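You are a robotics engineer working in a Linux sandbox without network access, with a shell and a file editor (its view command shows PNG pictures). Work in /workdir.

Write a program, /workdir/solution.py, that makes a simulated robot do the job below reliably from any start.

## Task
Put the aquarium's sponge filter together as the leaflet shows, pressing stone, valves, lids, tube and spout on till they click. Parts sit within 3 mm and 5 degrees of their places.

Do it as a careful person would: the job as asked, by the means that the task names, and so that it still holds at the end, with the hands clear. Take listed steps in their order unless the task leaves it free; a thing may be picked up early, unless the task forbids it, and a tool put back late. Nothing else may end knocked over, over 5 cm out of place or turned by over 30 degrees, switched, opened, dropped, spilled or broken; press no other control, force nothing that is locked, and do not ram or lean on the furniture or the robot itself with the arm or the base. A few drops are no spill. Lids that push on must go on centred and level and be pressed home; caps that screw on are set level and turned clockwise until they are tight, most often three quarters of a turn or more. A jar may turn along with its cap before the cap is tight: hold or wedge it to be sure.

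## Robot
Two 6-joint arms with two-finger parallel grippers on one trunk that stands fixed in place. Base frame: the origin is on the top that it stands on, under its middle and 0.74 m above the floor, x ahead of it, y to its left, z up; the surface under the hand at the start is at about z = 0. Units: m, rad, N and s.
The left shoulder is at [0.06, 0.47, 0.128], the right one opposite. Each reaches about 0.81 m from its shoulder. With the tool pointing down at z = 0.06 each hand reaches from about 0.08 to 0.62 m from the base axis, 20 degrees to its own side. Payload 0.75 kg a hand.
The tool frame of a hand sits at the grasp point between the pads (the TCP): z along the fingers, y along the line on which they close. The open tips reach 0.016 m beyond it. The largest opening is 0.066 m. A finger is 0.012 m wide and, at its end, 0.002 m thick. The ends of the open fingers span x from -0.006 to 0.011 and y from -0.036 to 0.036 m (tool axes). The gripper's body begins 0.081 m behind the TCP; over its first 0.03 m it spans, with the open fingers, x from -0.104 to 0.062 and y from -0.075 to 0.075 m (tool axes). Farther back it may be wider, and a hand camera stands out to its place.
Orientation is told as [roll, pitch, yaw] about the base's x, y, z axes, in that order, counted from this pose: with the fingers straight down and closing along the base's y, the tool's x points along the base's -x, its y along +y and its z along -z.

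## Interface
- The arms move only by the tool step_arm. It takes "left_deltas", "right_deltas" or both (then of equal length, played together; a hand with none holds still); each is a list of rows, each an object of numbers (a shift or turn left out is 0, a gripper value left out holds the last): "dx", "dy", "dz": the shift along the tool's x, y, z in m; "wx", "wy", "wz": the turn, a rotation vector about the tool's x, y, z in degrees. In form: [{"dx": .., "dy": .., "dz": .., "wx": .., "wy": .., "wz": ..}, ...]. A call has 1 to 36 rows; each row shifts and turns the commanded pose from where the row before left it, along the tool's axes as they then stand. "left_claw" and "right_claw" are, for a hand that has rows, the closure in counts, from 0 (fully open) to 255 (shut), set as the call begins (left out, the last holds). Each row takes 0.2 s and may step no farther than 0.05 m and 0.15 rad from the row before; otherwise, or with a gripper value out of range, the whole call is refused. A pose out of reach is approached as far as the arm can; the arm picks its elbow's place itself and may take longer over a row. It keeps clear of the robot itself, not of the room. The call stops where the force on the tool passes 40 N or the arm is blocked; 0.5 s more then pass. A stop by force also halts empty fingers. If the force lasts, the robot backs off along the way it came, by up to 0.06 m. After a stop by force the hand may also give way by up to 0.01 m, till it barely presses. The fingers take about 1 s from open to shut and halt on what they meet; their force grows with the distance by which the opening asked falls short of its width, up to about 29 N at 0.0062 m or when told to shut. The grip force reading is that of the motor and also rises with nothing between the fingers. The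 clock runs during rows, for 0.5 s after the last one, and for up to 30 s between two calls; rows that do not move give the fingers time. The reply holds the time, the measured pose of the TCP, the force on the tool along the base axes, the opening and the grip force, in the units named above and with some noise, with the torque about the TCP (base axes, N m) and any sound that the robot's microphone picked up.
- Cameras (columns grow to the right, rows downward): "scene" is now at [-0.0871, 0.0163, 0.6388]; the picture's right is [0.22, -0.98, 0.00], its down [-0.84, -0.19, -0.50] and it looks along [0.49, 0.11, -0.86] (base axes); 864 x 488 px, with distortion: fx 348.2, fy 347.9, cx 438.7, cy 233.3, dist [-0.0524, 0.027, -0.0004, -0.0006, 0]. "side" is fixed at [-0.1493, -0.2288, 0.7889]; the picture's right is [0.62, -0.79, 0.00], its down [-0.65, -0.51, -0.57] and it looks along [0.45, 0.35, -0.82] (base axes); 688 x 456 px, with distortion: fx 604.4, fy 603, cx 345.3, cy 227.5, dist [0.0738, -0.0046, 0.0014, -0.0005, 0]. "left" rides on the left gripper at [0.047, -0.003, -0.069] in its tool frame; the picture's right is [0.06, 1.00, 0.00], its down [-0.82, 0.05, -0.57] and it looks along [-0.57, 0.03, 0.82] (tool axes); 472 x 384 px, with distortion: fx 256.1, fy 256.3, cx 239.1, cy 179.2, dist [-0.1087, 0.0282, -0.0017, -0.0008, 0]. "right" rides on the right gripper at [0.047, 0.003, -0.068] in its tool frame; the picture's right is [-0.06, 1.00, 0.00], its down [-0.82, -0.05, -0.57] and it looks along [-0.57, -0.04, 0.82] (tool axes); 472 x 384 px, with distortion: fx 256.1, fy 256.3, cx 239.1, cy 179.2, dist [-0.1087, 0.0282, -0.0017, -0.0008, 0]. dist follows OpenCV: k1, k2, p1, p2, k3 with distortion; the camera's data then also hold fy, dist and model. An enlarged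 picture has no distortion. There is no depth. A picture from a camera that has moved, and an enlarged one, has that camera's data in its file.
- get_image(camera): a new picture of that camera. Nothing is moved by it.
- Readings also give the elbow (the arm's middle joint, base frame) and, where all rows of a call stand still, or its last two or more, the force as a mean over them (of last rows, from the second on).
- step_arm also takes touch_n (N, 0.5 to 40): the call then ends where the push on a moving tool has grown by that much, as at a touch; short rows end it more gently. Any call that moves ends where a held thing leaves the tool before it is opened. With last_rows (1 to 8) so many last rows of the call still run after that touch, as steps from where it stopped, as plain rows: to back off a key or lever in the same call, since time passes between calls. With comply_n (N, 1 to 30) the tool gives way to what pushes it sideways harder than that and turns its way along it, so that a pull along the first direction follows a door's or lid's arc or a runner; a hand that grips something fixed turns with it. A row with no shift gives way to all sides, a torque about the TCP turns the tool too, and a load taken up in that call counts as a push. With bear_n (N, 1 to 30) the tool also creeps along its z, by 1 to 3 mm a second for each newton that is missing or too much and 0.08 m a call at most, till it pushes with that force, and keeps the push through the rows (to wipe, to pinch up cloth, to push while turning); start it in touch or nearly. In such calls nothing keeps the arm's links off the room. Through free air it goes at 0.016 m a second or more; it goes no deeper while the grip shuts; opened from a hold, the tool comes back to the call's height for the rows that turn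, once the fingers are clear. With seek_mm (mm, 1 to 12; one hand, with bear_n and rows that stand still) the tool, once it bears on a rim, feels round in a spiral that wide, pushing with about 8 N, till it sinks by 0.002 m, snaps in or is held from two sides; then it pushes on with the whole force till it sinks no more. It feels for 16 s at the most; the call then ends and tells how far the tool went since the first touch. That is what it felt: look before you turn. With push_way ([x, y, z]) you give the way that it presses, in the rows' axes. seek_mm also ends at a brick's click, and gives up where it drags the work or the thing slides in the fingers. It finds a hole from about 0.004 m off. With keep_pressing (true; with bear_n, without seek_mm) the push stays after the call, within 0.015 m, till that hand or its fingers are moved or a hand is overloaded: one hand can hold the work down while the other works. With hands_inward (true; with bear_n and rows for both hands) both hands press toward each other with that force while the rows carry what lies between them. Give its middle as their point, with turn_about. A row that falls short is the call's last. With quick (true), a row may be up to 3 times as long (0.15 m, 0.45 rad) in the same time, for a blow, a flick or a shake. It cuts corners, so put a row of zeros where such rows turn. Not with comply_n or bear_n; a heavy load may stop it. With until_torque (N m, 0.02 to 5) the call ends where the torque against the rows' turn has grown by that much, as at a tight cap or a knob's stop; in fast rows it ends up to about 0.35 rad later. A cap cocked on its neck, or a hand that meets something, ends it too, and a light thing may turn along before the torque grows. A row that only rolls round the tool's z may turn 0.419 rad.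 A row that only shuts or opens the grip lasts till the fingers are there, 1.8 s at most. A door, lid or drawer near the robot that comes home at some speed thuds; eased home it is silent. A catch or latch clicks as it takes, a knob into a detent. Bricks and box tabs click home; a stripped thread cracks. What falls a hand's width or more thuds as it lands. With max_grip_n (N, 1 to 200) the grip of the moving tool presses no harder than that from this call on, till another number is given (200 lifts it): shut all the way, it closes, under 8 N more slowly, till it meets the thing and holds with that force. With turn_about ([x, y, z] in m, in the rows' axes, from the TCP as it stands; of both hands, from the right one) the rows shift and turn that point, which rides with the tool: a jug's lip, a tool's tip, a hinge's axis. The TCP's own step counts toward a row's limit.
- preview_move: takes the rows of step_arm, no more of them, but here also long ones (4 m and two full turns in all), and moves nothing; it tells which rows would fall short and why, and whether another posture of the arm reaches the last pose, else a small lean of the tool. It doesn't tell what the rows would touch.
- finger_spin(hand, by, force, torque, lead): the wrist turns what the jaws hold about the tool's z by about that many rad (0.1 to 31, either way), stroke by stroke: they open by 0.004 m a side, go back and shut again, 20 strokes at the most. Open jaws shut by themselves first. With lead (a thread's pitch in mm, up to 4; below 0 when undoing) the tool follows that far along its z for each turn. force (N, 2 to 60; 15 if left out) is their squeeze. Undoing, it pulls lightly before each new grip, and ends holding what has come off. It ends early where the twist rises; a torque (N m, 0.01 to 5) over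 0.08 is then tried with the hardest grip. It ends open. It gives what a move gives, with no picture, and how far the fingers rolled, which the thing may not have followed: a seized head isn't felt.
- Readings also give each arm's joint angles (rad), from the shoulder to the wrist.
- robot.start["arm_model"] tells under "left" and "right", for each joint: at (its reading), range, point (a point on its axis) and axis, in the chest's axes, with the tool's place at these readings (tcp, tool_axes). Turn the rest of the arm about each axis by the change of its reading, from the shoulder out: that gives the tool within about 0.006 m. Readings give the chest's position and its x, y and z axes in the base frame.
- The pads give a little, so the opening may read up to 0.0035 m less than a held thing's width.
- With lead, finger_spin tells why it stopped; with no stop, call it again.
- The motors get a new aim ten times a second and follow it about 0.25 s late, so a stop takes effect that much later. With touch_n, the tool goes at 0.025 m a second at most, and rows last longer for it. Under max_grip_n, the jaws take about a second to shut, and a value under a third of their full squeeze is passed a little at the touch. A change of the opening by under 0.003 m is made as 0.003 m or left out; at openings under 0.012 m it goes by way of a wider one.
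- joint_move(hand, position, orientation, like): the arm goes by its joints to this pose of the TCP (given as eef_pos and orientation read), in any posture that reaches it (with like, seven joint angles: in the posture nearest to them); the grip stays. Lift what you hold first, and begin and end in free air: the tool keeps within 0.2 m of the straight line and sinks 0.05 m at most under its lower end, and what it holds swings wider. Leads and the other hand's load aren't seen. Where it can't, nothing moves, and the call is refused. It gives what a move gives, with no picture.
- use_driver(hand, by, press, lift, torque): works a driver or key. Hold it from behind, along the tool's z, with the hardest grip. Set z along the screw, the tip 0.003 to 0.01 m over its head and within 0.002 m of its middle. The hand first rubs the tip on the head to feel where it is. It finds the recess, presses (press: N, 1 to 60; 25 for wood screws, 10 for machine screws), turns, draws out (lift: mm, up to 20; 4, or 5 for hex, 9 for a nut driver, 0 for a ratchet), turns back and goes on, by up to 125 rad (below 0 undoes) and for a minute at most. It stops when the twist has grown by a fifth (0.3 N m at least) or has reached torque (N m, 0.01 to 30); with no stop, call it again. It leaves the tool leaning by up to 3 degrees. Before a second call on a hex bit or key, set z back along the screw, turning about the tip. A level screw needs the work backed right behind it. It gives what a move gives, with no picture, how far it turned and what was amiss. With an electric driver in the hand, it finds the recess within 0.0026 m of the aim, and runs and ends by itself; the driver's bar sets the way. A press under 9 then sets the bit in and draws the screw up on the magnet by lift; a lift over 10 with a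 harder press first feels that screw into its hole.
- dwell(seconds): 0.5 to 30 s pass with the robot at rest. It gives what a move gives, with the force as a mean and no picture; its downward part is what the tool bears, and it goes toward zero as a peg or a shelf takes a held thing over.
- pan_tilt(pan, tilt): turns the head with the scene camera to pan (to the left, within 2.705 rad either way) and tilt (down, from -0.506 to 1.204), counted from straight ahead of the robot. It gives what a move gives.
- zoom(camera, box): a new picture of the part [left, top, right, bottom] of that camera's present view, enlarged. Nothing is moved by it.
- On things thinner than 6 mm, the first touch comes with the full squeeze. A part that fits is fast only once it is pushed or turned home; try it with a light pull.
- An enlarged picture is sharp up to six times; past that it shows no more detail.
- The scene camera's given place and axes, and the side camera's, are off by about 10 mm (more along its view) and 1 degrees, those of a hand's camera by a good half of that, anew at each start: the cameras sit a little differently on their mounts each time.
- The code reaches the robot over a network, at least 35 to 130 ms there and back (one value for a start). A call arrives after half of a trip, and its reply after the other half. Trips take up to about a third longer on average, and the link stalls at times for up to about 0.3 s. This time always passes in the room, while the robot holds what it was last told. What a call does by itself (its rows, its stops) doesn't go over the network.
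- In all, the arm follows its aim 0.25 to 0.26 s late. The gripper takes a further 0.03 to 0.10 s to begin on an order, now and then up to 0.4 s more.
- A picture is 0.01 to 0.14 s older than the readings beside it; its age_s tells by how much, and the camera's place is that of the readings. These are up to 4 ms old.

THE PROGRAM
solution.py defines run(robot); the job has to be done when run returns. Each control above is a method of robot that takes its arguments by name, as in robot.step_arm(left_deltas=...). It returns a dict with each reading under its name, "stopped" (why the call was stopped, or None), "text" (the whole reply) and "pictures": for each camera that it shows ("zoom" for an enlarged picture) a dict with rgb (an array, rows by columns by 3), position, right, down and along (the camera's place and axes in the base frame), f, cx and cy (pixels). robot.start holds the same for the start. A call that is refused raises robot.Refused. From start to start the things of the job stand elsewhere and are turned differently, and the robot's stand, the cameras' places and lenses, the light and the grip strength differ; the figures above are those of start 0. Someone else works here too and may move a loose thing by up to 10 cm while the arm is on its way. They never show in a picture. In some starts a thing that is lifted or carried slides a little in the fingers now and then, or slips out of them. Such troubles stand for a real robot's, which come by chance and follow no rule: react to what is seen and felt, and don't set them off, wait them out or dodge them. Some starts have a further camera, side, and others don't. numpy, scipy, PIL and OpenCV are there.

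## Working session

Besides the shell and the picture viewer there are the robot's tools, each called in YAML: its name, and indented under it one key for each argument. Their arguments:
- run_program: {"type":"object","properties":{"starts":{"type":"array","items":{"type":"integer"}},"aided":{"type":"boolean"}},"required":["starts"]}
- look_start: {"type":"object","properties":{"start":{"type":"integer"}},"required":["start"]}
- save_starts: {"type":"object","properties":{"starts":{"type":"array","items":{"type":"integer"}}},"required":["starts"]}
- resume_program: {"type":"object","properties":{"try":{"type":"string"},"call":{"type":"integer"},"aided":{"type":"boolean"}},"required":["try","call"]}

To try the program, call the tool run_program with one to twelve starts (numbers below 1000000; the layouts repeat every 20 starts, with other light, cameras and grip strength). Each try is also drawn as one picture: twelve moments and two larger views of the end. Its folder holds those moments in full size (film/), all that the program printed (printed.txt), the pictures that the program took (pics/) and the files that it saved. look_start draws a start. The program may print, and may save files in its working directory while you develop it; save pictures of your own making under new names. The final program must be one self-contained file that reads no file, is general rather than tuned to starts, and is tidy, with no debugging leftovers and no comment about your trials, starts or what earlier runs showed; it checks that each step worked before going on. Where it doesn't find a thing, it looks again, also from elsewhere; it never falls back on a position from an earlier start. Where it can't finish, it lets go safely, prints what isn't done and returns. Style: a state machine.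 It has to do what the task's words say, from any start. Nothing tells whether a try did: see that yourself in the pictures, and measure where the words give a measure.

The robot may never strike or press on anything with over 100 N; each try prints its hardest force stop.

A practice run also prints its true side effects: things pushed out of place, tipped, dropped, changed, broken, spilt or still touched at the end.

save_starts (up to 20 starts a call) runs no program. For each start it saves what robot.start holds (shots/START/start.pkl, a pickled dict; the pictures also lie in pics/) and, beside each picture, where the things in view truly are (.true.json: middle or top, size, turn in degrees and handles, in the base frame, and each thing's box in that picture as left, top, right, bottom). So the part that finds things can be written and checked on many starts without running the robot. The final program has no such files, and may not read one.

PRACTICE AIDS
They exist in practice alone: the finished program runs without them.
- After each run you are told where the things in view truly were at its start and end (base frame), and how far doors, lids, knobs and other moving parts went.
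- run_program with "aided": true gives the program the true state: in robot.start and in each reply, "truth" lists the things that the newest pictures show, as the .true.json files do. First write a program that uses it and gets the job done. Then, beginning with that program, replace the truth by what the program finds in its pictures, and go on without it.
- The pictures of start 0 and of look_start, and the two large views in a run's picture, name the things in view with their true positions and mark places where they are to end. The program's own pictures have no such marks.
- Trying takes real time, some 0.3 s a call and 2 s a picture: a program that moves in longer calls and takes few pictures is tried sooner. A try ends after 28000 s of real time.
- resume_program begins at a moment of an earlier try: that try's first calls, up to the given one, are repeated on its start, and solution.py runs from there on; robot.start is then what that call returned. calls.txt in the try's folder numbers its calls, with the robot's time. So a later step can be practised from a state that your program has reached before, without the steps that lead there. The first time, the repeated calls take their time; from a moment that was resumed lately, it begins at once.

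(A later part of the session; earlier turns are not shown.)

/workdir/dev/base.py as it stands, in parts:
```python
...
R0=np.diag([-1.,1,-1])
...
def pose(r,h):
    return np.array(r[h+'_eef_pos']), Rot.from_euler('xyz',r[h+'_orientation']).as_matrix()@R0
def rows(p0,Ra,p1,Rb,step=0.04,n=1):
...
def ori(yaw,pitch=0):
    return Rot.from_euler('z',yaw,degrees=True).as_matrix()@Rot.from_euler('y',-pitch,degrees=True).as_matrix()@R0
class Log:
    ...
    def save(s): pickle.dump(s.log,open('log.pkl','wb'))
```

View /workdir/runs/003_start0/pics/042_left.png

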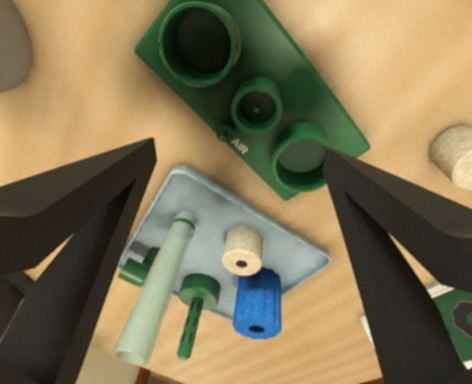

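View /workdir/runs/003_start0/pics/043_zoom.png

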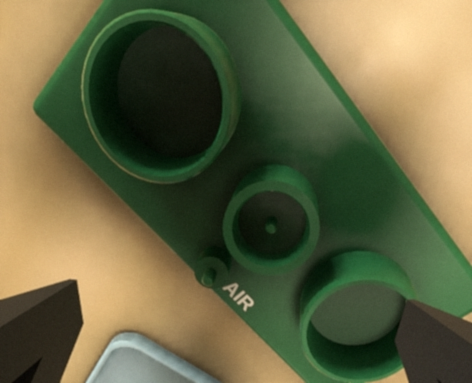

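```bash
cd /workdir; cat >> dev/base.py <<'E'
def proj_d(p,X):
    d=np.array(X)-p['position']; z=d@p['along']
    x,y=d@p['right']/z,d@p['down']/z
    if 'dist' in p:
        k1,k2,p1,p2,k3=p['dist']; r2=x*x+y*y; s=1+k1*r2+k2*r2*r2
        x,y=x*s+2*p1*x*y+p2*(r2+2*x*x), y*s+p1*(r2+2*y*y)+2*p2*x*y
    return p['cx']+p['f']*x,p['cy']+p['f']*y,z
def zoomat(robot,cam,p,X,rad):
    u,v,z=proj_d(p,X); H,W=p['rgb'].shape[:2]
    h=max(rad*p['f']/z,H/12); w=h*W/H
    u=np.clip(u,w,W-w); v=np.clip(v,h,H-h)
    return robot.zoom(camera=cam,box=[max(0,int(u-w)),max(0,int(v-h)),min(W,int(u+w)),min(H,int(v+h))])
class A:
    def __init__(s,robot,h):
        s.robot=robot; s.h=h; s.p,s.R=pose(robot.start,h)
    def go(s,p,R=None,step=0.04,**k):
        R=s.R if R is None else R
        p=np.array(p,float)
        rr=rows(s.p,s.R,p,R,step)
        for i in range(0,len(rr),36):
            r=s.robot.step_arm(**{s.h+'_deltas':rr[i:i+36]},**k)
        s.p,s.R=p,R
        if r['stopped']: print('stopped',r['stopped'])
        return r
E
cat dev/base.py > solution.py; cat >> solution.py <<'E'
def run(robot):
    robot=Log(robot)
    T={}
    for t in robot.start['truth']: T.setdefault(t['name'],[]).append(np.array(t['centre']))
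    L=A(robot,'left'); Rr=A(robot,'right')
    Rr.go([0.3,-0.45,0.3],R0); L.go([0.3,0.6,0.3],R0)
    robot.pan_tilt(pan=0.3,tilt=1.05)
    for cam in('scene','side'):
        p=robot.get_image(camera=cam)['pictures'][cam]
        for X,rad in(([0.22,0.1,0.02],0.085),([0.24,0.355,0.02],0.06),([0.34,0.38,0.04],0.06),([0.34,-0.08,0.04],0.07),([0.24,-0.09,0.06],0.07)):
            zoomat(robot,cam,p,X,rad)
    def look(arm,X,yaw,pitch,d,rads,dz=0.):
        R=ori(yaw,pitch)
        X=np.array(X)
        pos=X-R@(np.array([-0.3,0,0.95])*d)
        arm.go([arm.p[0],arm.p[1],max(arm.p[2],0.18)])
        arm.go([pos[0],pos[1],max(pos[2],0.18)],R)
        arm.go(pos,R)
        robot.dwell(seconds=0.5)
        p=robot.get_image(camera=arm.h)['pictures'][arm.h]
        for rad in rads: zoomat(robot,arm.h,p,X,rad)
    F=T['weighted filter foot'][0]
    for yaw,pitch in((-10,0),(-100,0),(-60,25),(80,0),(-150,0)):
        look(L,F,yaw,pitch,0.1,[0.09,0.045])
    for n in('check valve','air valve','air stone'):
        look(L,T[n][0],0,0,0.13,[0.03])
    look(L,T['air valve'][0],-90,0,0.13,[0.03,0.09])
    look(L,T['strainer lid'][0],0,0,0.15,[0.065])
    look(L,T['black coarse sponge'][0],0,0,0.15,[0.055])
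    look(L,T['ceramic block'][0],-45,20,0.1,[0.035])
    L.go([0.3,0.5,0.3],R0)
    look(Rr,T['outlet spout'][0],0,10,0.17,[0.04])
    look(Rr,T['outlet spout'][0],90,35,0.12,[0.04])
    look(Rr,T['lift tube'][0],90,35,0.16,[0.09])
    look(Rr,T['blue fine sponge'][0],0,0,0.17,[0.055])
    Rr.go([0.3,-0.45,0.3],R0)
    for c in (0,64,128,192,255):
        robot.step_arm(left_deltas=[{}]*6,right_deltas=[{}]*6,left_claw=c,right_claw=c)
        for h in('left','right'):
            robot.get_image(camera=h)
            robot.zoom(camera=h,box=[118,90,354,282])
    robot.save()
E
```

```text
(no output)
```

run_program:
  starts: [0]
  aided: true

```text
start 0: the program ran to its end; ended at 102 s after 144 calls; force stops 0; side effects: none; picture: runs/004_start0/film.png
truly, at the start (base frame, m): weighted filter foot middle [0.22, 0.1, 0.019], turned -10.0 degrees; ceramic block middle [0.374, 0.174, 0.018], turned 22.0 degrees; black coarse sponge middle [0.362, 0.347, 0.037], turned -90.0 degrees; ceramic block middle [0.306, -0.028, 0.022], turned -86.0 degrees; blue fine sponge middle [0.366, -0.075, 0.037], turned -86.0 degrees; strainer lid middle [0.312, 0.413, 0.052], turned -90.0 degrees; strainer lid middle [0.32, -0.144, 0.052], turned -86.0 degrees; air stone middle [0.24, 0.417, 0.019], turned -90.0 degrees; lift tube middle [0.242, -0.05, 0.074], turned -86.0 degrees; outlet spout middle [0.239, -0.131, 0.028], turned -86.0 degrees; air valve middle [0.237, 0.355, 0.021], turned -90.0 degrees; check valve middle [0.24, 0.293, 0.023], turned -90.0 degrees; rinsing tray middle [0.305, -0.086, 0.011], turned -86.0 degrees; filter leaflet middle [0.635, 0.16, 0.133], turned -93.0 degrees; small parts tray middle [0.3, 0.355, 0.006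], turned -90.0 degrees
truly, at the end (base frame, m): weighted filter foot middle [0.22, 0.1, 0.019], turned -10.0 degrees; ceramic block middle [0.374, 0.174, 0.018], turned 22.0 degrees; black coarse sponge middle [0.362, 0.347, 0.037], turned -90.0 degrees; ceramic block middle [0.306, -0.028, 0.022], turned -86.0 degrees; blue fine sponge middle [0.366, -0.075, 0.037], turned -86.0 degrees; strainer lid middle [0.312, 0.413, 0.052], turned -90.0 degrees; strainer lid middle [0.32, -0.144, 0.052], turned -86.0 degrees; air stone middle [0.24, 0.417, 0.019], turned -90.0 degrees; lift tube middle [0.242, -0.05, 0.074], turned -86.0 degrees; outlet spout middle [0.239, -0.131, 0.028], turned -86.0 degrees; air valve middle [0.237, 0.355, 0.021], turned -90.0 degrees; check valve middle [0.24, 0.293, 0.023], turned -90.0 degrees; small parts tray middle [0.3, 0.355, 0.006], turned -90.0 degrees; rinsing tray middle [0.305, -0.086, 0.011], turned -86.0 degrees
```

```bash
cd /workdir; cat > dev/mont.py <<'E'
import sys,cv2,numpy as np,os
def mont(files,cols,w,out='/tmp/m.png',label=True):
    ims=[]
    for f in files:
        im=cv2.imread(f) if isinstance(f,str) else f
        h=int(round(im.shape[0]*w/im.shape[1])); im=cv2.resize(im,(w,h),interpolation=cv2.INTER_AREA if w<im.shape[1] else cv2.INTER_CUBIC)
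        if label and isinstance(f,str): cv2.putText(im,os.path.basename(f)[:-4],(3,14),0,0.45,(0,255,255),1)
        ims.append(im)
    H=max(i.shape[0] for i in ims)
    ims=[np.pad(i,((0,H-i.shape[0]),(0,0),(0,0))) for i in ims]
    while len(ims)%cols: ims.append(np.zeros_like(ims[0]))
    cv2.imwrite(out,np.vstack([np.hstack(ims[i:i+cols]) for i in range(0,len(ims),cols)]))
if __name__=='__main__': mont(sys.argv[3:],int(sys.argv[1]),int(sys.argv[2]))
E
ls runs/004_start0/pics/*.png | xargs -n1 basename | tr '\n' ' '; python3 dev/mont.py 6 300 $(ls runs/004_start0/pics/*zoom.png | sed -n 11,34p)
```

```text
000_left.png 000_right.png 000_scene.png 000_side.png 005_scene.png 006_zoom.png 007_zoom.png 008_zoom.png 009_zoom.png 010_zoom.png 011_side.png 012_zoom.png 013_zoom.png 014_zoom.png 015_zoom.png 016_zoom.png 022_left.png 023_zoom.png 024_zoom.png 030_left.png 031_zoom.png 032_zoom.png 038_left.png 039_zoom.png 040_zoom.png 046_left.png 047_zoom.png 048_zoom.png 054_left.png 055_zoom.png 056_zoom.png 061_left.png 062_zoom.png 068_left.png 069_zoom.png 075_left.png 076_zoom.png 082_left.png 083_zoom.png 084_zoom.png 090_left.png 091_zoom.png 096_left.png 097_zoom.png 103_left.png 104_zoom.png 111_right.png 112_zoom.png 118_right.png 119_zoom.png 125_right.png 126_zoom.png 132_right.png 133_zoom.png 137_left.png 138_zoom.png 139_right.png 140_zoom.png 142_left.png 143_zoom.png 144_right.png 145_zoom.png 147_left.png 148_zoom.png 149_right.png 150_zoom.png 153_left.png 154_zoom.png 155_right.png 156_zoom.png 158_left.png 159_zoom.png 160_right.png 161_zoom.png 
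```

View /tmp/m.png

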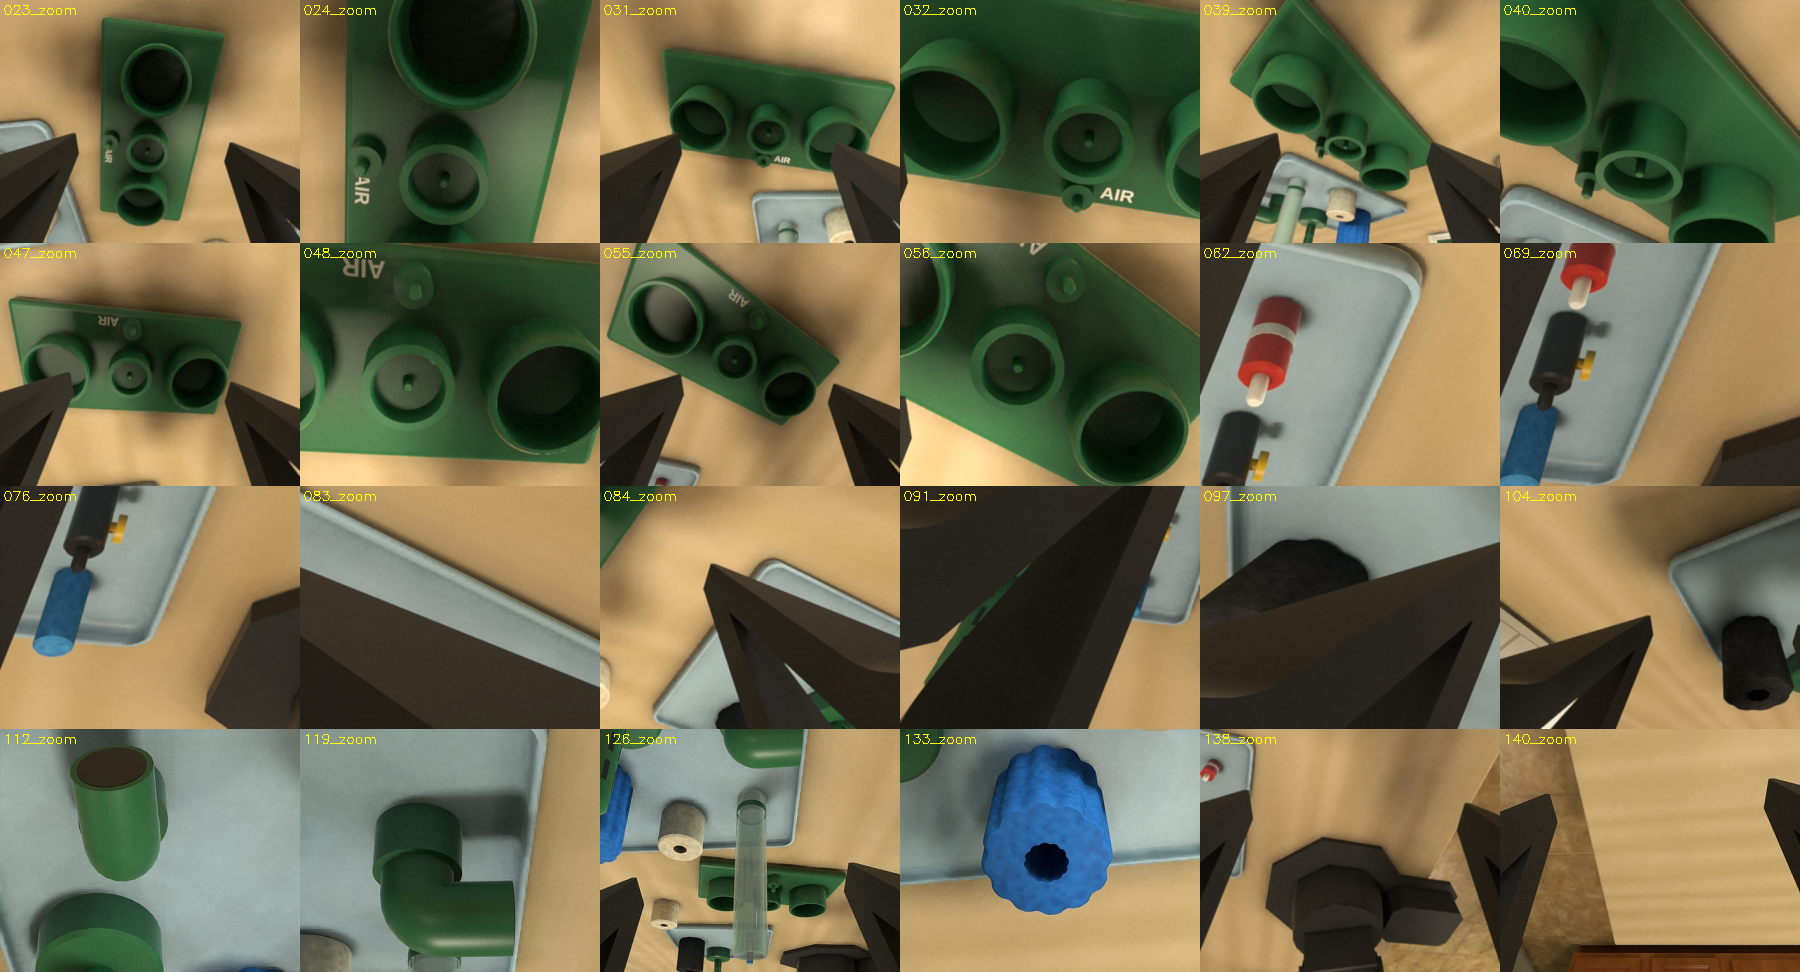

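```bash
cd /workdir; python3 - <<'E'
import pickle,numpy as np
L=pickle.load(open('runs/004_start0/log.pkl','rb'))
for i,(n,k,r) in enumerate(L[:75]):
    if n=='step_arm' and 'left_deltas' in k and i>28:
        print(i,len(k['left_deltas']),r['left_eef_pos'],r['left_orientation'],r['left_joint angles'],r["left joints allow a turn about the tool's z of"], [l for l in r['text'].split('\n') if not l.startswith(('left','right','chest','head','t:'))])
E
```

```text
30 2 [0.2234, 0.1325, 0.1727] [-0.005, 0.014, -1.741] [1.122, 0.075, 0.0, 1.663, -0.005, 1.417, -0.62] [2.443, -3.665] []
31 6 [0.1875, 0.1601, 0.1806] [0.005, -0.438, -1.054] [1.227, -0.328, 0.0, 2.133, -0.098, 0.906, 0.216] [3.316, -2.793] []
32 3 [0.1875, 0.1573, 0.0991] [0.002, -0.449, -1.056] [1.229, -0.211, 0.0, 2.325, -0.136, 0.59, 0.267] [3.316, -2.793] []
37 3 [0.1863, 0.161, 0.1754] [0.005, -0.426, -1.042] [1.232, -0.319, 0.0, 2.14, -0.105, 0.906, 0.237] [3.316, -2.793] []
38 18 [0.2143, 0.0734, 0.1798] [-0.01, -0.004, 1.384] [1.204, 0.23, 0.0, 1.431, -0.01, 1.478, 2.59] [5.585, -0.349] []
39 2 [0.2155, 0.07, 0.123] [-0.016, 0.007, 1.389] [1.204, 0.269, 0.0, 1.569, -0.009, 1.29, 2.595] [5.585, -0.349] []
44 2 [0.2141, 0.0728, 0.171] [0.002, -0.019, 1.391] [1.204, 0.248, 0.0, 1.435, -0.009, 1.477, 2.595] [5.585, -0.349] []
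45 17 [0.2234, 0.0789, 0.1772] [0.0, -0.007, 1.88] [1.176, 0.23, 0.0, 1.438, 0.0, 1.478, 3.054] [6.109, 0.0] []
46 2 [0.224, 0.0802, 0.12] [-0.002, 0.011, 1.883] [1.173, 0.253, 0.0, 1.6, 0.0, 1.276, 3.056] [6.109, 0.0] []
51 2 [0.2223, 0.0822, 0.171] [0.002, -0.021, 1.883] [1.175, 0.23, 0.0, 1.461, 0.0, 1.471, 3.056] [6.109, 0.0] []
52 19 [0.2226, 0.0824, 0.1727] [0.002, -0.019, 1.885] [1.173, 0.229, 0.0, 1.456, 0.002, 1.475, 3.056] [6.109, 0.0] []
53 1 [0.2256, 0.0804, 0.1518] [0.0, 0.013, 1.89] [1.169, 0.229, 0.0, 1.527, 0.002, 1.374, 3.058] [6.109, 0.0] []
57 1 [0.2244, 0.0834, 0.1705] [0.004, -0.019, 1.89] [1.168, 0.229, 0.0, 1.464, 0.002, 1.468, 3.056] [6.109, 0.0] []
58 2 [0.2201, 0.0817, 0.1716] [0.005, -0.021, 1.88] [1.178, 0.229, 0.0, 1.459, 0.003, 1.473, 3.056] [6.109, 0.0] []
59 1 [0.22, 0.0807, 0.1464] [0.002, 0.005, 1.88] [1.18, 0.229, 0.0, 1.546, 0.003, 1.361, 3.058] [6.109, 0.0] []
63 1 [0.2176, 0.0843, 0.1703] [0.005, -0.019, 1.88] [1.182, 0.218, 0.0, 1.482, 0.003, 1.461, 3.06] [6.109, 0.0] []
64 2 [0.2159, 0.0835, 0.1713] [0.012, -0.018, 1.881] [1.182, 0.216, 0.0, 1.478, 0.012, 1.464, 3.061] [6.109, 0.0] []
65 1 [0.2174, 0.0806, 0.148] [0.011, 0.014, 1.883] [1.182, 0.22, 0.0, 1.553, 0.012, 1.356, 3.06] [6.109, 0.0] []
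69 1 [0.2163, 0.082, 0.1703] [0.014, -0.017, 1.878] [1.182, 0.223, 0.0, 1.473, 0.012, 1.464, 3.058] [6.109, 0.0] []
70 12 [0.2275, 0.1203, 0.1764] [0.0, 0.014, 0.309] [1.117, 0.106, 0.0, 1.609, 0.016, 1.428, 1.422] [4.363, -1.571] []
71 1 [0.2262, 0.123, 0.1491] [-0.014, 0.014, 0.306] [1.117, 0.106, 0.0, 1.705, 0.017, 1.318, 1.417] [4.363, -1.571] []
```

```bash
cd /workdir; cat > dev/kin0.py <<'E'
import numpy as np, cv2
from scipy.spatial.transform import Rotation as Rot
def rot(v): return cv2.Rodrigues(np.asarray(v,float))[0]
def rotvec(R): return Rot.from_matrix(R).as_rotvec()
R0=np.diag([-1.,1,-1])
J6=[0,1,3,4,5,6]
class Kin:
    def __init__(s,start,h):
        m=start['arm_model'][h]; c=np.array(start['chest position'])
        s.at=np.array(m['at'])[J6]; s.rng=np.array(m['range'])[J6]; s.pt=np.array(m['point'])[J6]+c
        s.ax=np.array(m['axis'])[J6]; s.ax/=np.linalg.norm(s.ax,axis=1)[:,None]
        u,_,vt=np.linalg.svd(np.array(m['tool_axes']).T); s.R=u@vt; s.p=np.array(m['tcp'])+c
    def fk(s,q,jac=False):
        R=np.eye(3);t=np.zeros(3);A=[];P=[]
        for i in range(6):
            A.append(R@s.ax[i]);P.append(R@s.pt[i]+t)
            Q=rot(s.ax[i]*(q[i]-s.at[i])); t=t+R@(s.pt[i]-Q@s.pt[i]); R=R@Q
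        p=R@s.p+t; Rt=R@s.R
        if jac:
            A=np.array(A);P=np.array(P)
            return p,Rt,np.vstack([np.cross(A,p-P).T,A.T])
        return p,Rt
    def ik(s,p,R,q):
        q=np.array(q,float)
        for i in range(50):
            p1,R1,J=s.fk(q,True); e=np.r_[p-p1,rotvec(R@R1.T)]
            if np.abs(e).max()<1e-7: break
            d=np.linalg.solve(J.T@J+1e-8*np.eye(6),J.T@e); q+=d*min(1,0.4/np.abs(d).max())
        return q
def pose(r,h): return np.array(r[h+'_eef_pos']), Rot.from_euler('xyz',r[h+'_orientation']).as_matrix()@R0
E
python3 - <<'E'
import pickle,sys,numpy as np
sys.path.insert(0,'dev'); from kin0 import *
np.set_printoptions(precision=2,suppress=True,linewidth=170)
L=pickle.load(open('runs/004_start0/log.pkl','rb'))
for h in('left','right'):
  K=Kin(L[0][2],h); E=[]
  for n,k,r in L:
    if h+'_eef_pos' in r:
        p,R=pose(r,h); p1,R1=K.fk(np.array(r[h+'_joint angles'])[J6]); E.append(np.r_[(p-p1)*1000,np.degrees(rotvec(R@R1.T))])
  print(h,np.abs(E).max(0),np.std(E,0))
L=pickle.load(open('runs/003_start0/log.pkl','rb')); h='left'
K=Kin(L[0][2],h); cp,cR=pose(L[0][2],h)
for n,k,r in L:
    if h+'_deltas' in k:
        for w in k[h+'_deltas']:
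            cp=cp+cR@[w.get(a,0) for a in('dx','dy','dz')]; cR=cR@rot(np.radians([w.get(a,0) for a in('wx','wy','wz')]))
        q=np.array(r[h+'_joint angles'])[J6]; p,R=pose(r,h); q=K.ik(p,R,q); qc=K.ik(cp,cR,q)
        J=K.fk(q,True)[2]; tau=J.T@np.r_[r[h+'_ft_force'],r[h+'_wrist_torque']]
        print((q-L[0][2][h+'_joint angles'][0]*0).round(4).tolist(),(qc-q)*1000,tau)
E
```

```text
left [0.66 0.55 0.89 0.17 0.16 0.11] [0.24 0.19 0.29 0.07 0.05 0.06]
right [0.59 0.43 0.74 0.14 0.15 0.13] [0.21 0.23 0.24 0.04 0.06 0.06]
[1.163, 0.216, 1.6719, -0.0016, 1.2657, 0.1236] [ -0.51 -19.27   8.96   3.18   0.75  -9.67] [-0.23 -0.3  -3.46  0.05 -2.21  0.14]
[1.1632, 0.2155, 1.6736, -0.0027, 1.2646, 0.1231] [ -0.71 -18.8    7.23   4.23   1.89  -9.19] [-0.2  -0.37 -3.33  0.1  -2.08  0.18]
[1.1632, 0.2155, 1.6736, -0.0027, 1.2646, 0.1231] [ -0.71 -18.8    7.23   4.23   1.89  -9.19] [-0.09 -0.2  -3.04  0.13 -1.96  0.13]
[1.1638, 0.2152, 1.6741, -0.0037, 1.2646, 0.1241] [ -1.33 -18.47   6.75   5.27   1.91 -10.12] [-0.24 -0.18 -3.07  0.05 -2.    0.13]
[1.164, 0.2136, 1.675, -0.0036, 1.2663, 0.1192] [ -6.03 -14.36   2.34   5.19   1.24  -9.8 ] [-0.02  0.98  0.07  0.15 -0.54  0.16]
[1.161, 0.2136, 1.6753, -0.0037, 1.2659, 0.1143] [ -7.6  -11.86  -1.53   5.25   2.63  -9.38] [ 0.2   0.97  0.51  0.28 -0.22  0.15]
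[1.1573, 0.2127, 1.6763, -0.0035, 1.2678, 0.1104] [ -8.34  -8.39  -6.11   5.06   1.77 -10.05] [0.53 1.15 0.95 0.42 0.01 0.15]
[1.1524, 0.2132, 1.6745, -0.0034, 1.271, 0.1056] [-8.01 -6.31 -8.    4.9  -0.38 -9.66] [0.49 1.61 1.88 0.39 0.43 0.16]
[1.1477, 0.2128, 1.6677, -0.0039, 1.2743, 0.1009] [-7.7  -3.28 -4.89  5.39 -2.51 -9.49] [-0.09  1.39  2.75  0.08  1.14  0.12]
[1.1475, 0.2121, 1.6677, -0.0041, 1.273, 0.1008] [-3.08 -5.18 -1.16  5.61 -2.37 -4.95] [0.2  1.22 1.05 0.15 0.1  0.07]
[1.1475, 0.2121, 1.6677, -0.0041, 1.273, 0.1008] [ 1.41 -7.76  2.49  5.62 -3.44 -0.46] [-0.24  0.44 -1.27 -0.15 -1.07 -0.06]
[1.153, 0.2131, 1.6666, -0.0039, 1.2741, 0.1042] [  0.47 -11.34   7.2    5.49  -5.58   0.65] [-0.16  0.28 -1.63 -0.09 -1.21 -0.12]
[1.1578, 0.2106, 1.6697, -0.0039, 1.2734, 0.109] [  0.18 -11.4    7.59   5.44  -5.94   0.37] [-0.21 -0.4  -3.33 -0.17 -2.05 -0.11]
[1.1627, 0.2084, 1.6747, -0.0038, 1.2708, 0.114] [ -0.24 -11.66   6.17   5.39  -4.28  -0.05] [-0.18  0.23 -3.24 -0.13 -2.26 -0.12]
[1.1625, 0.2059, 1.6755, -0.003, 1.2704, 0.1135] [ -1.97 -14.87  13.46   4.59  -6.26  -1.55] [ 0.02 -0.5  -3.42 -0.07 -2.18 -0.11]
[1.1629, 0.1995, 1.6879, -0.0041, 1.2644, 0.1142] [ -4.34 -14.26   8.99   5.63  -2.52  -4.26] [-0.19  0.07 -3.32 -0.09 -2.26 -0.05]
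[1.1632, 0.1923, 1.6971, -0.0041, 1.2625, 0.1145] [ -6.67 -12.71   7.77   5.62  -2.84  -6.59] [-0.1  -0.35 -3.26  0.03 -2.    0.03]
[1.1626, 0.1874, 1.7032, -0.0038, 1.2632, 0.1139] [ -8.18 -13.56   9.57   5.38  -5.77  -8.03] [ 0.11 -0.07 -3.31  0.11 -2.17  0.05]
[1.1602, 0.183, 1.7129, -0.0039, 1.2579, 0.1135] [ -7.77 -14.84   7.76   5.39  -2.67  -9.64] [ 0.56 -0.29 -3.3   0.38 -2.09  0.11]
[1.1597, 0.1826, 1.7135, -0.0039, 1.2577, 0.1131] [-5.28 -8.71 -0.74  5.4  -0.32 -7.15] [ 0.19  0.04 -1.86  0.21 -1.35  0.12]
[1.1597, 0.1817, 1.7122, -0.0037, 1.2608, 0.113] [-3.22 -2.2  -7.33  5.28 -1.23 -5.04] [-0.07  1.66  2.79  0.04  1.03  0.08]
[1.1596, 0.1824, 1.7095, -0.0039, 1.2619, 0.1129] [ -1.07   2.85 -12.61   5.41  -0.01  -2.92] [-0.37  1.21  2.59 -0.12  1.1  -0.  ]
[1.1596, 0.1821, 1.7018, -0.0038, 1.2618, 0.1129] [  0.94   8.84 -12.87   5.31   2.33  -0.89] [-0.14  0.64  3.37 -0.1   1.97 -0.08]
[1.1604, 0.1857, 1.6937, -0.0028, 1.2653, 0.1114] [  2.11  11.06 -12.87   4.39   1.21   2.58] [-0.27  1.13  3.62 -0.18  1.89 -0.11]
[1.1605, 0.1859, 1.6903, -0.0026, 1.2705, 0.1114] [  1.99   8.88 -13.65   4.15   2.18   2.55] [-0.37  0.9   3.12 -0.16  1.61 -0.04]
[1.16, 0.1865, 1.6824, -0.0025, 1.2787, 0.1109] [  2.45   6.36 -10.1    4.03   0.16   3.08] [-0.12  1.2   3.35 -0.04  1.65 -0.07]
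[1.1616, 0.187, 1.6793, -0.0041, 1.2855, 0.1129] [  0.83   4.01 -11.35   5.61  -0.44   1.04] [ 0.19  1.3   3.11  0.1   1.43 -0.06]
[1.1612, 0.1864, 1.677, -0.0037, 1.2914, 0.1124] [  1.26   2.71 -13.38   5.26  -0.1    1.6 ] [-0.52  1.39  2.47 -0.25  0.95 -0.05]
[1.161, 0.1866, 1.6739, -0.0035, 1.2962, 0.1121] [  1.47   0.7  -14.74   5.02   1.28   1.9 ] [-0.3   1.81  2.61 -0.19  0.85 -0.08]
[1.161, 0.1871, 1.6723, -0.0035, 1.2974, 0.112] [ 1.5   2.08 -8.68  5.02 -6.15  1.93] [-0.35  1.23  2.62 -0.23  1.27 -0.1 ]
[1.1615, 0.1862, 1.6728, -0.0043, 1.2909, 0.1129] [ 0.94  4.81 -4.81  5.84 -5.8   1.11] [ 0.08  0.96  1.89 -0.01  0.93 -0.1 ]
[1.1619, 0.1863, 1.6727, -0.0041, 1.2839, 0.1132] [ 0.58  6.6  -0.33  5.64 -5.    0.76] [-0.24 -0.39 -0.19 -0.11  0.13 -0.06]
[1.1612, 0.1884, 1.6714, -0.0034, 1.2799, 0.1123] [ 1.29  6.35  5.24  4.96 -7.22  1.64] [ 0.2  -0.92 -0.09  0.09  0.46 -0.05]
[1.1617, 0.1874, 1.6753, -0.0042, 1.2701, 0.1131] [ 0.8   9.32  5.58  5.8  -3.59  0.87] [ 0.   -1.45 -1.4  -0.01 -0.19 -0.03]
```

```bash
cd /workdir; P=runs/004_start0/pics; python3 dev/mont.py 4 472 $P/137_left.png $P/147_left.png $P/153_left.png $P/158_left.png $P/139_right.png $P/149_right.png $P/156_zoom.png $P/161_zoom.png; python3 - <<'E'
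import cv2,numpy as np
a=cv2.imread('/workdir/shots/8/pics/000_scene.png')[30:260,450:864]
b=cv2.imread('/workdir/shots/0/pics/000_side.png')[0:230,300:688]
im=np.hstack([a,b]); im=(255*(im/255.)**0.55).astype(np.uint8)
cv2.imwrite('/tmp/g.png',cv2.resize(im,None,fx=2,fy=2,interpolation=cv2.INTER_CUBIC))
import pickle
for n,k,r in pickle.load(open('runs/004_start0/log.pkl','rb')):
    if 'left_claw' in k: print(k['left_claw'],r['left_finger_gap'],r['left_finger_force'],r['right_finger_gap'],r['right_finger_force'])
E
```

```text
0 0.0659 0.1 0.0659 0.2
64 0.0488 0.1 0.0488 0.1
128 0.0329 0.0 0.0329 0.0
192 0.0159 0.1 0.0159 0.0
255 0.0 22.8 0.0 22.9
```

View /tmp/m.png

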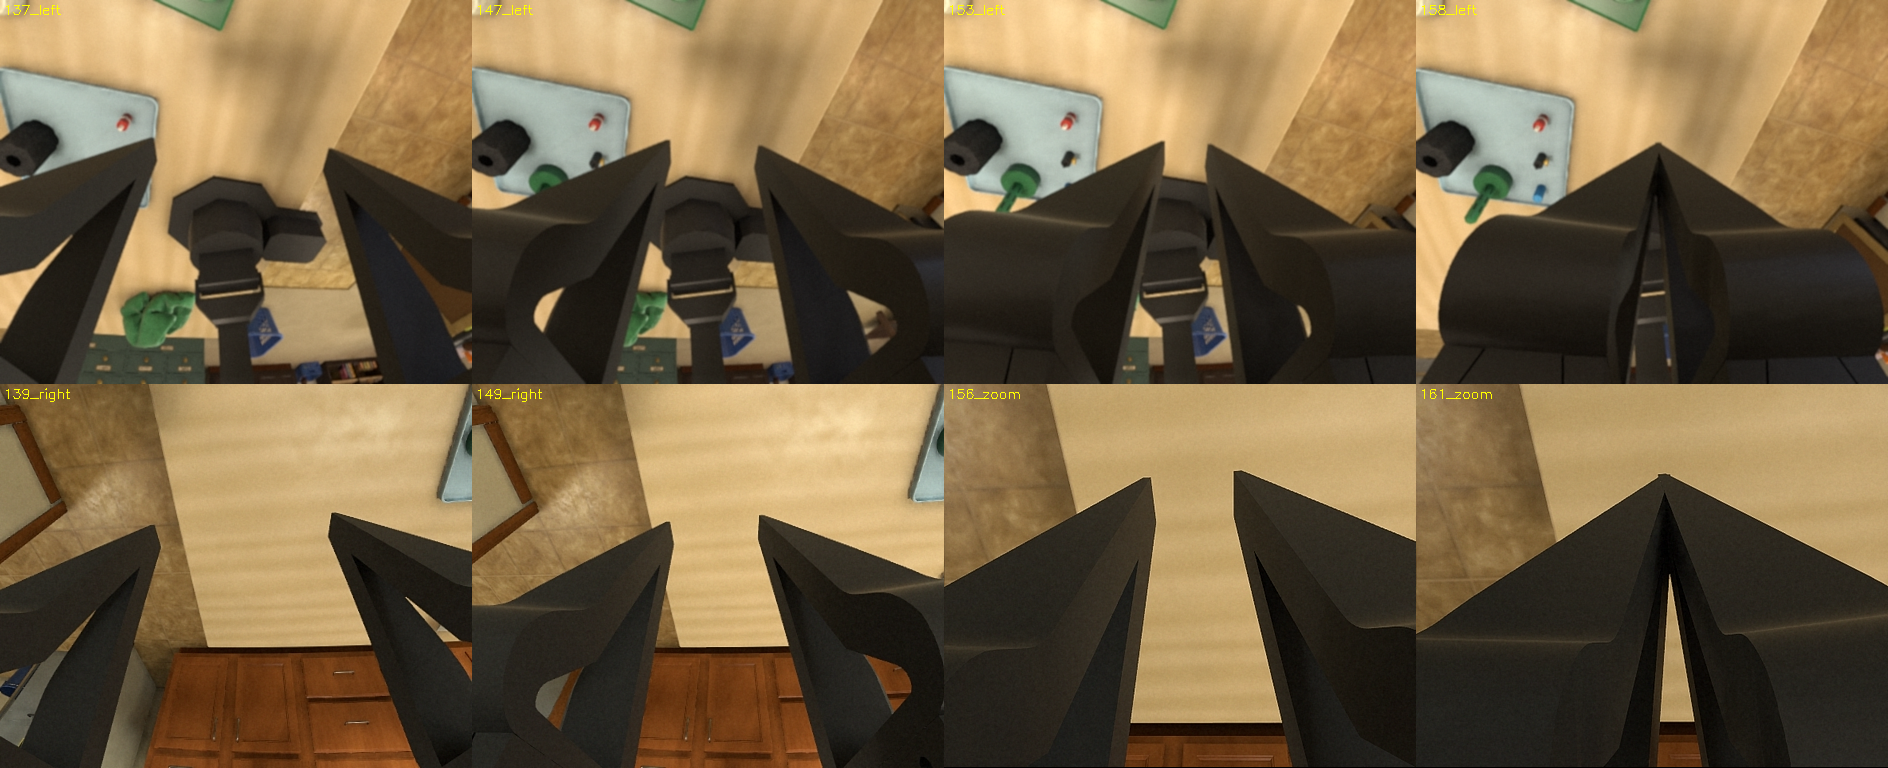

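View /tmp/g.png

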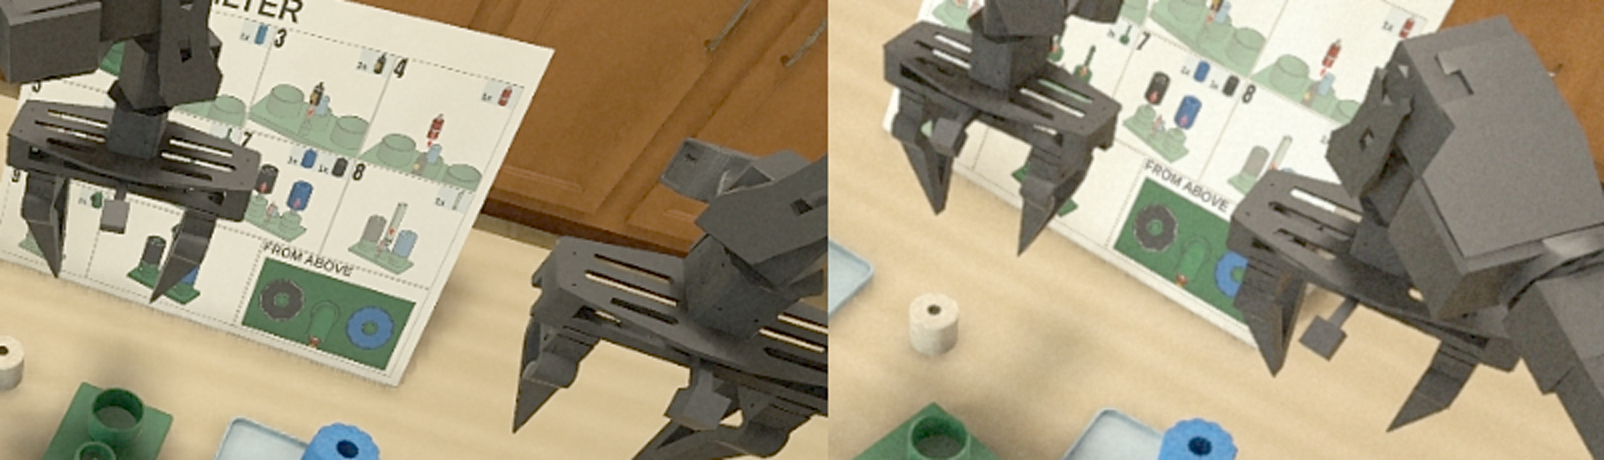

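```bash
mkdir -p /workdir/src; cd /workdir; cat > src/10_geometry.py <<'E'
import itertools

import cv2
import numpy as np
from scipy.spatial.transform import Rotation

MM = 0.001
DEG = np.pi / 180
UP = np.array([0.0, 0.0, 1.0])
TOOL_DOWN = np.diag([-1.0, 1.0, -1.0])


# ---------------------------------------------------------------------------
# Rigid frames (4 x 4 matrices)
# ---------------------------------------------------------------------------

def turn(vector):
    return cv2.Rodrigues(np.asarray(vector, float))[0]


def turn_vector(matrix):
    return Rotation.from_matrix(matrix).as_rotvec()


def frame(position=(0, 0, 0), axes=None):
    out = np.eye(4)
    out[:3, 3] = position
    if axes is not None:
        out[:3, :3] = axes
    return out


def upright(position, yaw=0.0):
    return frame(position, turn(yaw * UP))


def inverse(pose):
    return frame(-pose[:3, :3].T @ pose[:3, 3], pose[:3, :3].T)


def carry(pose, points):
    return np.asarray(points, float) @ pose[:3, :3].T + pose[:3, 3]


def nudged(pose, twist):
    """The pose shifted by twist[:3] and turned about its own origin by twist[3:]."""
    return frame(pose[:3, 3] + twist[:3], turn(twist[3:]) @ pose[:3, :3])


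def twist_between(start, end):
    return np.r_[end[:3, 3] - start[:3, 3], turn_vector(end[:3, :3] @ start[:3, :3].T)]


def unit(vectors):
    return vectors / (np.linalg.norm(vectors, axis=-1, keepdims=True) + 1e-12)


def wrap(angle):
    return (angle + np.pi) % (2 * np.pi) - np.pi


def yaw_of(pose):
    return np.arctan2(pose[1, 0] - pose[0, 1], pose[0, 0] + pose[1, 1])


def tilt_of(pose):
    return np.arccos(np.clip(pose[2, 2], -1, 1))


def shortest_turn(start, end):
    """The rotation matrix that takes one unit vector to another."""
    axis = np.cross(start, end)
    return turn(unit(axis) * np.arctan2(np.linalg.norm(axis), start @ end))


def skew(v):
    return np.array([[0, -v[2], v[1]], [v[2], 0, -v[0]], [-v[1], v[0], 0]])


def across(axis):
    """Two unit vectors square to the axis and to each other."""
    first = unit(np.cross([0.0, 1.0, 0.0] if abs(axis[1]) < 0.9 else UP, axis))
    return first, np.cross(axis, first)
E
cat > src/20_shape.py <<'E'


# ---------------------------------------------------------------------------
# Shapes: edges to match in pictures, and solids that hide them
# ---------------------------------------------------------------------------

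class Shape:
    """A rigid thing in its own frame. The building methods take millimetres."""

    SKIN = 0.12 * MM

    def __init__(self, spacing=1.5):
        self.spacing = spacing * MM
        self.points = np.zeros((0, 3))
        self.tangents = np.zeros((0, 3))
        self.barrels = []   # (start, end, radius): round sides, outlined anew for each viewpoint
        self.balls = []     # (centre, radius, directions in which the ball is bare)
        self.tubes = []     # (start, end, radius, bore)
        self.hulls = []     # rows of (normal, offset) of a convex solid

    def _add(self, points, tangents):
        self.points = np.vstack([self.points, points])
        self.tangents = np.vstack([self.tangents, unit(tangents)])

    def line(self, start, end):
        start, end = np.multiply(start, MM), np.multiply(end, MM)
        count = max(2, int(round(np.linalg.norm(end - start) / self.spacing)))
        share = (np.arange(count)[:, None] + 0.5) / count
        self._add(start + share * (end - start), np.tile(end - start, (count, 1)))

    def circle(self, centre, radius, axis=UP, flutes=0, depth=0.0):
        """A circle, or a scalloped one whose notches lie `depth` inside the radius."""
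        count = 6 * flutes or max(12, int(round(2 * np.pi * round(radius) * MM / self.spacing)))
        first, second = across(np.asarray(axis, float))

        def at(angle):
            reach = radius - depth * (1 - np.abs(np.cos(flutes * angle / 2)))
            ring = np.cos(angle)[:, None] * first + np.sin(angle)[:, None] * second
            return (np.asarray(centre) + reach[:, None] * ring) * MM

        angles = (np.arange(count) + 0.5) * 2 * np.pi / count
        self._add(at(angles), at(angles + 1e-3) - at(angles))

    def cylinder(self, start, end, radius, bore=0.0, ends=(True, True), sides=True):
        start, end = np.array(start, float), np.array(end, float)
        self.tubes.append((start * MM, end * MM, radius * MM, bore * MM))
        if sides:
            self.barrels.append((start * MM, end * MM, radius * MM))
        for centre, drawn in zip((start, end), ends):
            if drawn:
                self.circle(centre, radius, unit(end - start))
        if bore and ends[1]:
            self.circle(end, bore, unit(end - start))

    def post(self, low, high, radius, bore=0.0, at=(0, 0), **options):
        self.cylinder((*at, low), (*at, high), radius, bore, **options)

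    def ball(self, centre, radius, bare):
        self.balls.append((np.multiply(centre, MM), radius * MM, np.array(bare, float)))

    def hull(self, corners):
        planes = ConvexHull(np.multiply(corners, MM)).equations
        self.hulls.append(np.unique(planes.round(7), axis=0))

    def outline(self, eye):
        """Points and tangents of all edges, as seen from the eye (own frame)."""
        points, tangents = [self.points], [self.tangents]
        for start, end, radius in self.barrels:
            length = np.linalg.norm(end - start)
            axis = (end - start) / length
            toward = eye - start - axis * ((eye - start) @ axis)
            ratio = min(radius / (np.linalg.norm(toward) + 1e-9), 1.0)
            toward = unit(toward)
            count = max(2, int(round(length / self.spacing)))
            spine = start + (np.arange(count)[:, None] + 0.5) / count * (end - start)
            for side in (-1, 1):
                aside = side * np.sqrt(1 - ratio ** 2) * np.cross(axis, toward)
                points.append(spine + radius * (ratio * toward + aside))
                tangents.append(np.tile(axis, (count, 1)))
        for centre, radius, bare in self.balls:
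            ratio = radius / np.linalg.norm(eye - centre)
            toward = unit(eye - centre)
            first, second = across(toward)
            angles = np.linspace(0, 2 * np.pi, int(2 * np.pi * radius / self.spacing), endpoint=False)
            ring = np.cos(angles)[:, None] * first + np.sin(angles)[:, None] * second
            outward = ratio * toward + np.sqrt(1 - ratio ** 2) * ring
            keep = (outward @ bare.T > 0).all(axis=1)
            points.append(centre + radius * outward[keep])
            tangents.append(np.cross(toward, ring[keep]))
        return np.vstack(points), np.vstack(tangents)

    def hides(self, eye, points, grow=-SKIN):
        """Which of the points (own frame) lie behind the solids, grown by so much."""
        rays = points - eye
        hidden = np.zeros(len(points), bool)
        for start, end, radius, bore in self.tubes:
            length = np.linalg.norm(end - start)
            axis = (end - start) / length
            height, rise = (eye - start) @ axis, rays @ axis + 1e-12
            low, high = (-grow - height) / rise, (length + grow - height) / rise
            flat_eye, flat_rays = eye - start - height * axis, rays - rise[:, None] * axis
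            enter, leave = self._within(flat_eye, flat_rays, radius + grow)
            enter = np.maximum(np.maximum(enter, np.minimum(low, high)), 0)
            leave = np.minimum(np.minimum(leave, np.maximum(low, high)), 1)
            blocked = enter < leave
            if bore:
                into, out_of = self._within(flat_eye, flat_rays, max(bore - grow, 0))
                blocked &= ~((into <= enter) & (leave <= out_of))
            hidden |= blocked
        for centre, radius, _ in self.balls:
            enter, leave = self._within(eye - centre, rays, radius + grow)
            hidden |= np.maximum(enter, 0) < np.minimum(leave, 1)
        for planes in self.hulls:
            pace = rays @ planes[:, :3].T + 1e-12
            crossing = (grow - planes[:, 3] - planes[:, :3] @ eye) / pace
            enter = np.where(pace < 0, crossing, 0).max(axis=1)
            leave = np.where(pace > 0, crossing, 1).min(axis=1)
            hidden |= np.maximum(enter, 0) < np.minimum(leave, 1)
        return hidden

    @staticmethod
    def _within(origin, rays, radius):
        """The stretch of each ray that lies within the radius of zero."""
        square = (rays * rays).sum(axis=1) + 1e-18
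        middle = -(rays @ origin) / square
        spread = middle ** 2 - (origin @ origin - radius ** 2) / square
        half = np.where(spread > 0, np.sqrt(np.abs(spread)), -1.0)
        return middle - half, middle + half
E
sed -i 's/^from scipy.spatial.transform import Rotation/from scipy.spatial import ConvexHull\nfrom scipy.spatial.transform import Rotation/' src/10_geometry.py
cat > dev/io_.py <<'E'
import json,cv2,numpy as np,glob,pickle,os,sys
np.set_printoptions(precision=3,suppress=True,linewidth=170)
def lib(upto='99'):
    g={}
    for f in sorted(glob.glob('/workdir/src/*.py')):
        if os.path.basename(f)[:2]<=upto: exec(compile(open(f).read(),f,'exec'),g)
    return g
def loadpic(path):
    d=json.load(open(path[:-4]+'.json')); d={k:(np.array(v) if isinstance(v,list) else v) for k,v in d.items()}
    d['rgb']=cv2.imread(path)[:,:,::-1].copy(); return d
def rundir(n): return glob.glob(f'/workdir/runs/{int(n):03d}_*')[0]
def loadlog(n):
    "log entries with their pictures attached, in order"
    d=rundir(n); L=pickle.load(open(d+'/log.pkl','rb'))
    files=[f for f in sorted(glob.glob(d+'/pics/*.png'),key=lambda f:int(os.path.basename(f).split('_')[0])) if not os.path.basename(f).startswith('000')]
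    i=0
    for n_,k,r in L[1:]:
        for c,p in r.get('pictures',{}).items():
            p['file']=files[i]; i+=1
    return L
E
python3 - <<'E'
import cv2,numpy as np
P='/workdir/runs/004_start0/pics/'
a=[cv2.imread(P+f'{i:03d}_zoom.png') for i in (6,12)]
im=np.hstack([a[0][:,220:650],a[1][:,60:640] if a[1].shape[0]==a[0].shape[0] else cv2.resize(a[1],None,fx=486/a[1].shape[0],fy=486/a[1].shape[0])[:486,60:640]])
cv2.imwrite('/tmp/g.png',cv2.resize((255*(im/255.)**0.7).astype(np.uint8),None,fx=1.7,fy=1.7,interpolation=cv2.INTER_CUBIC))
E
```

```text
(no output)
```

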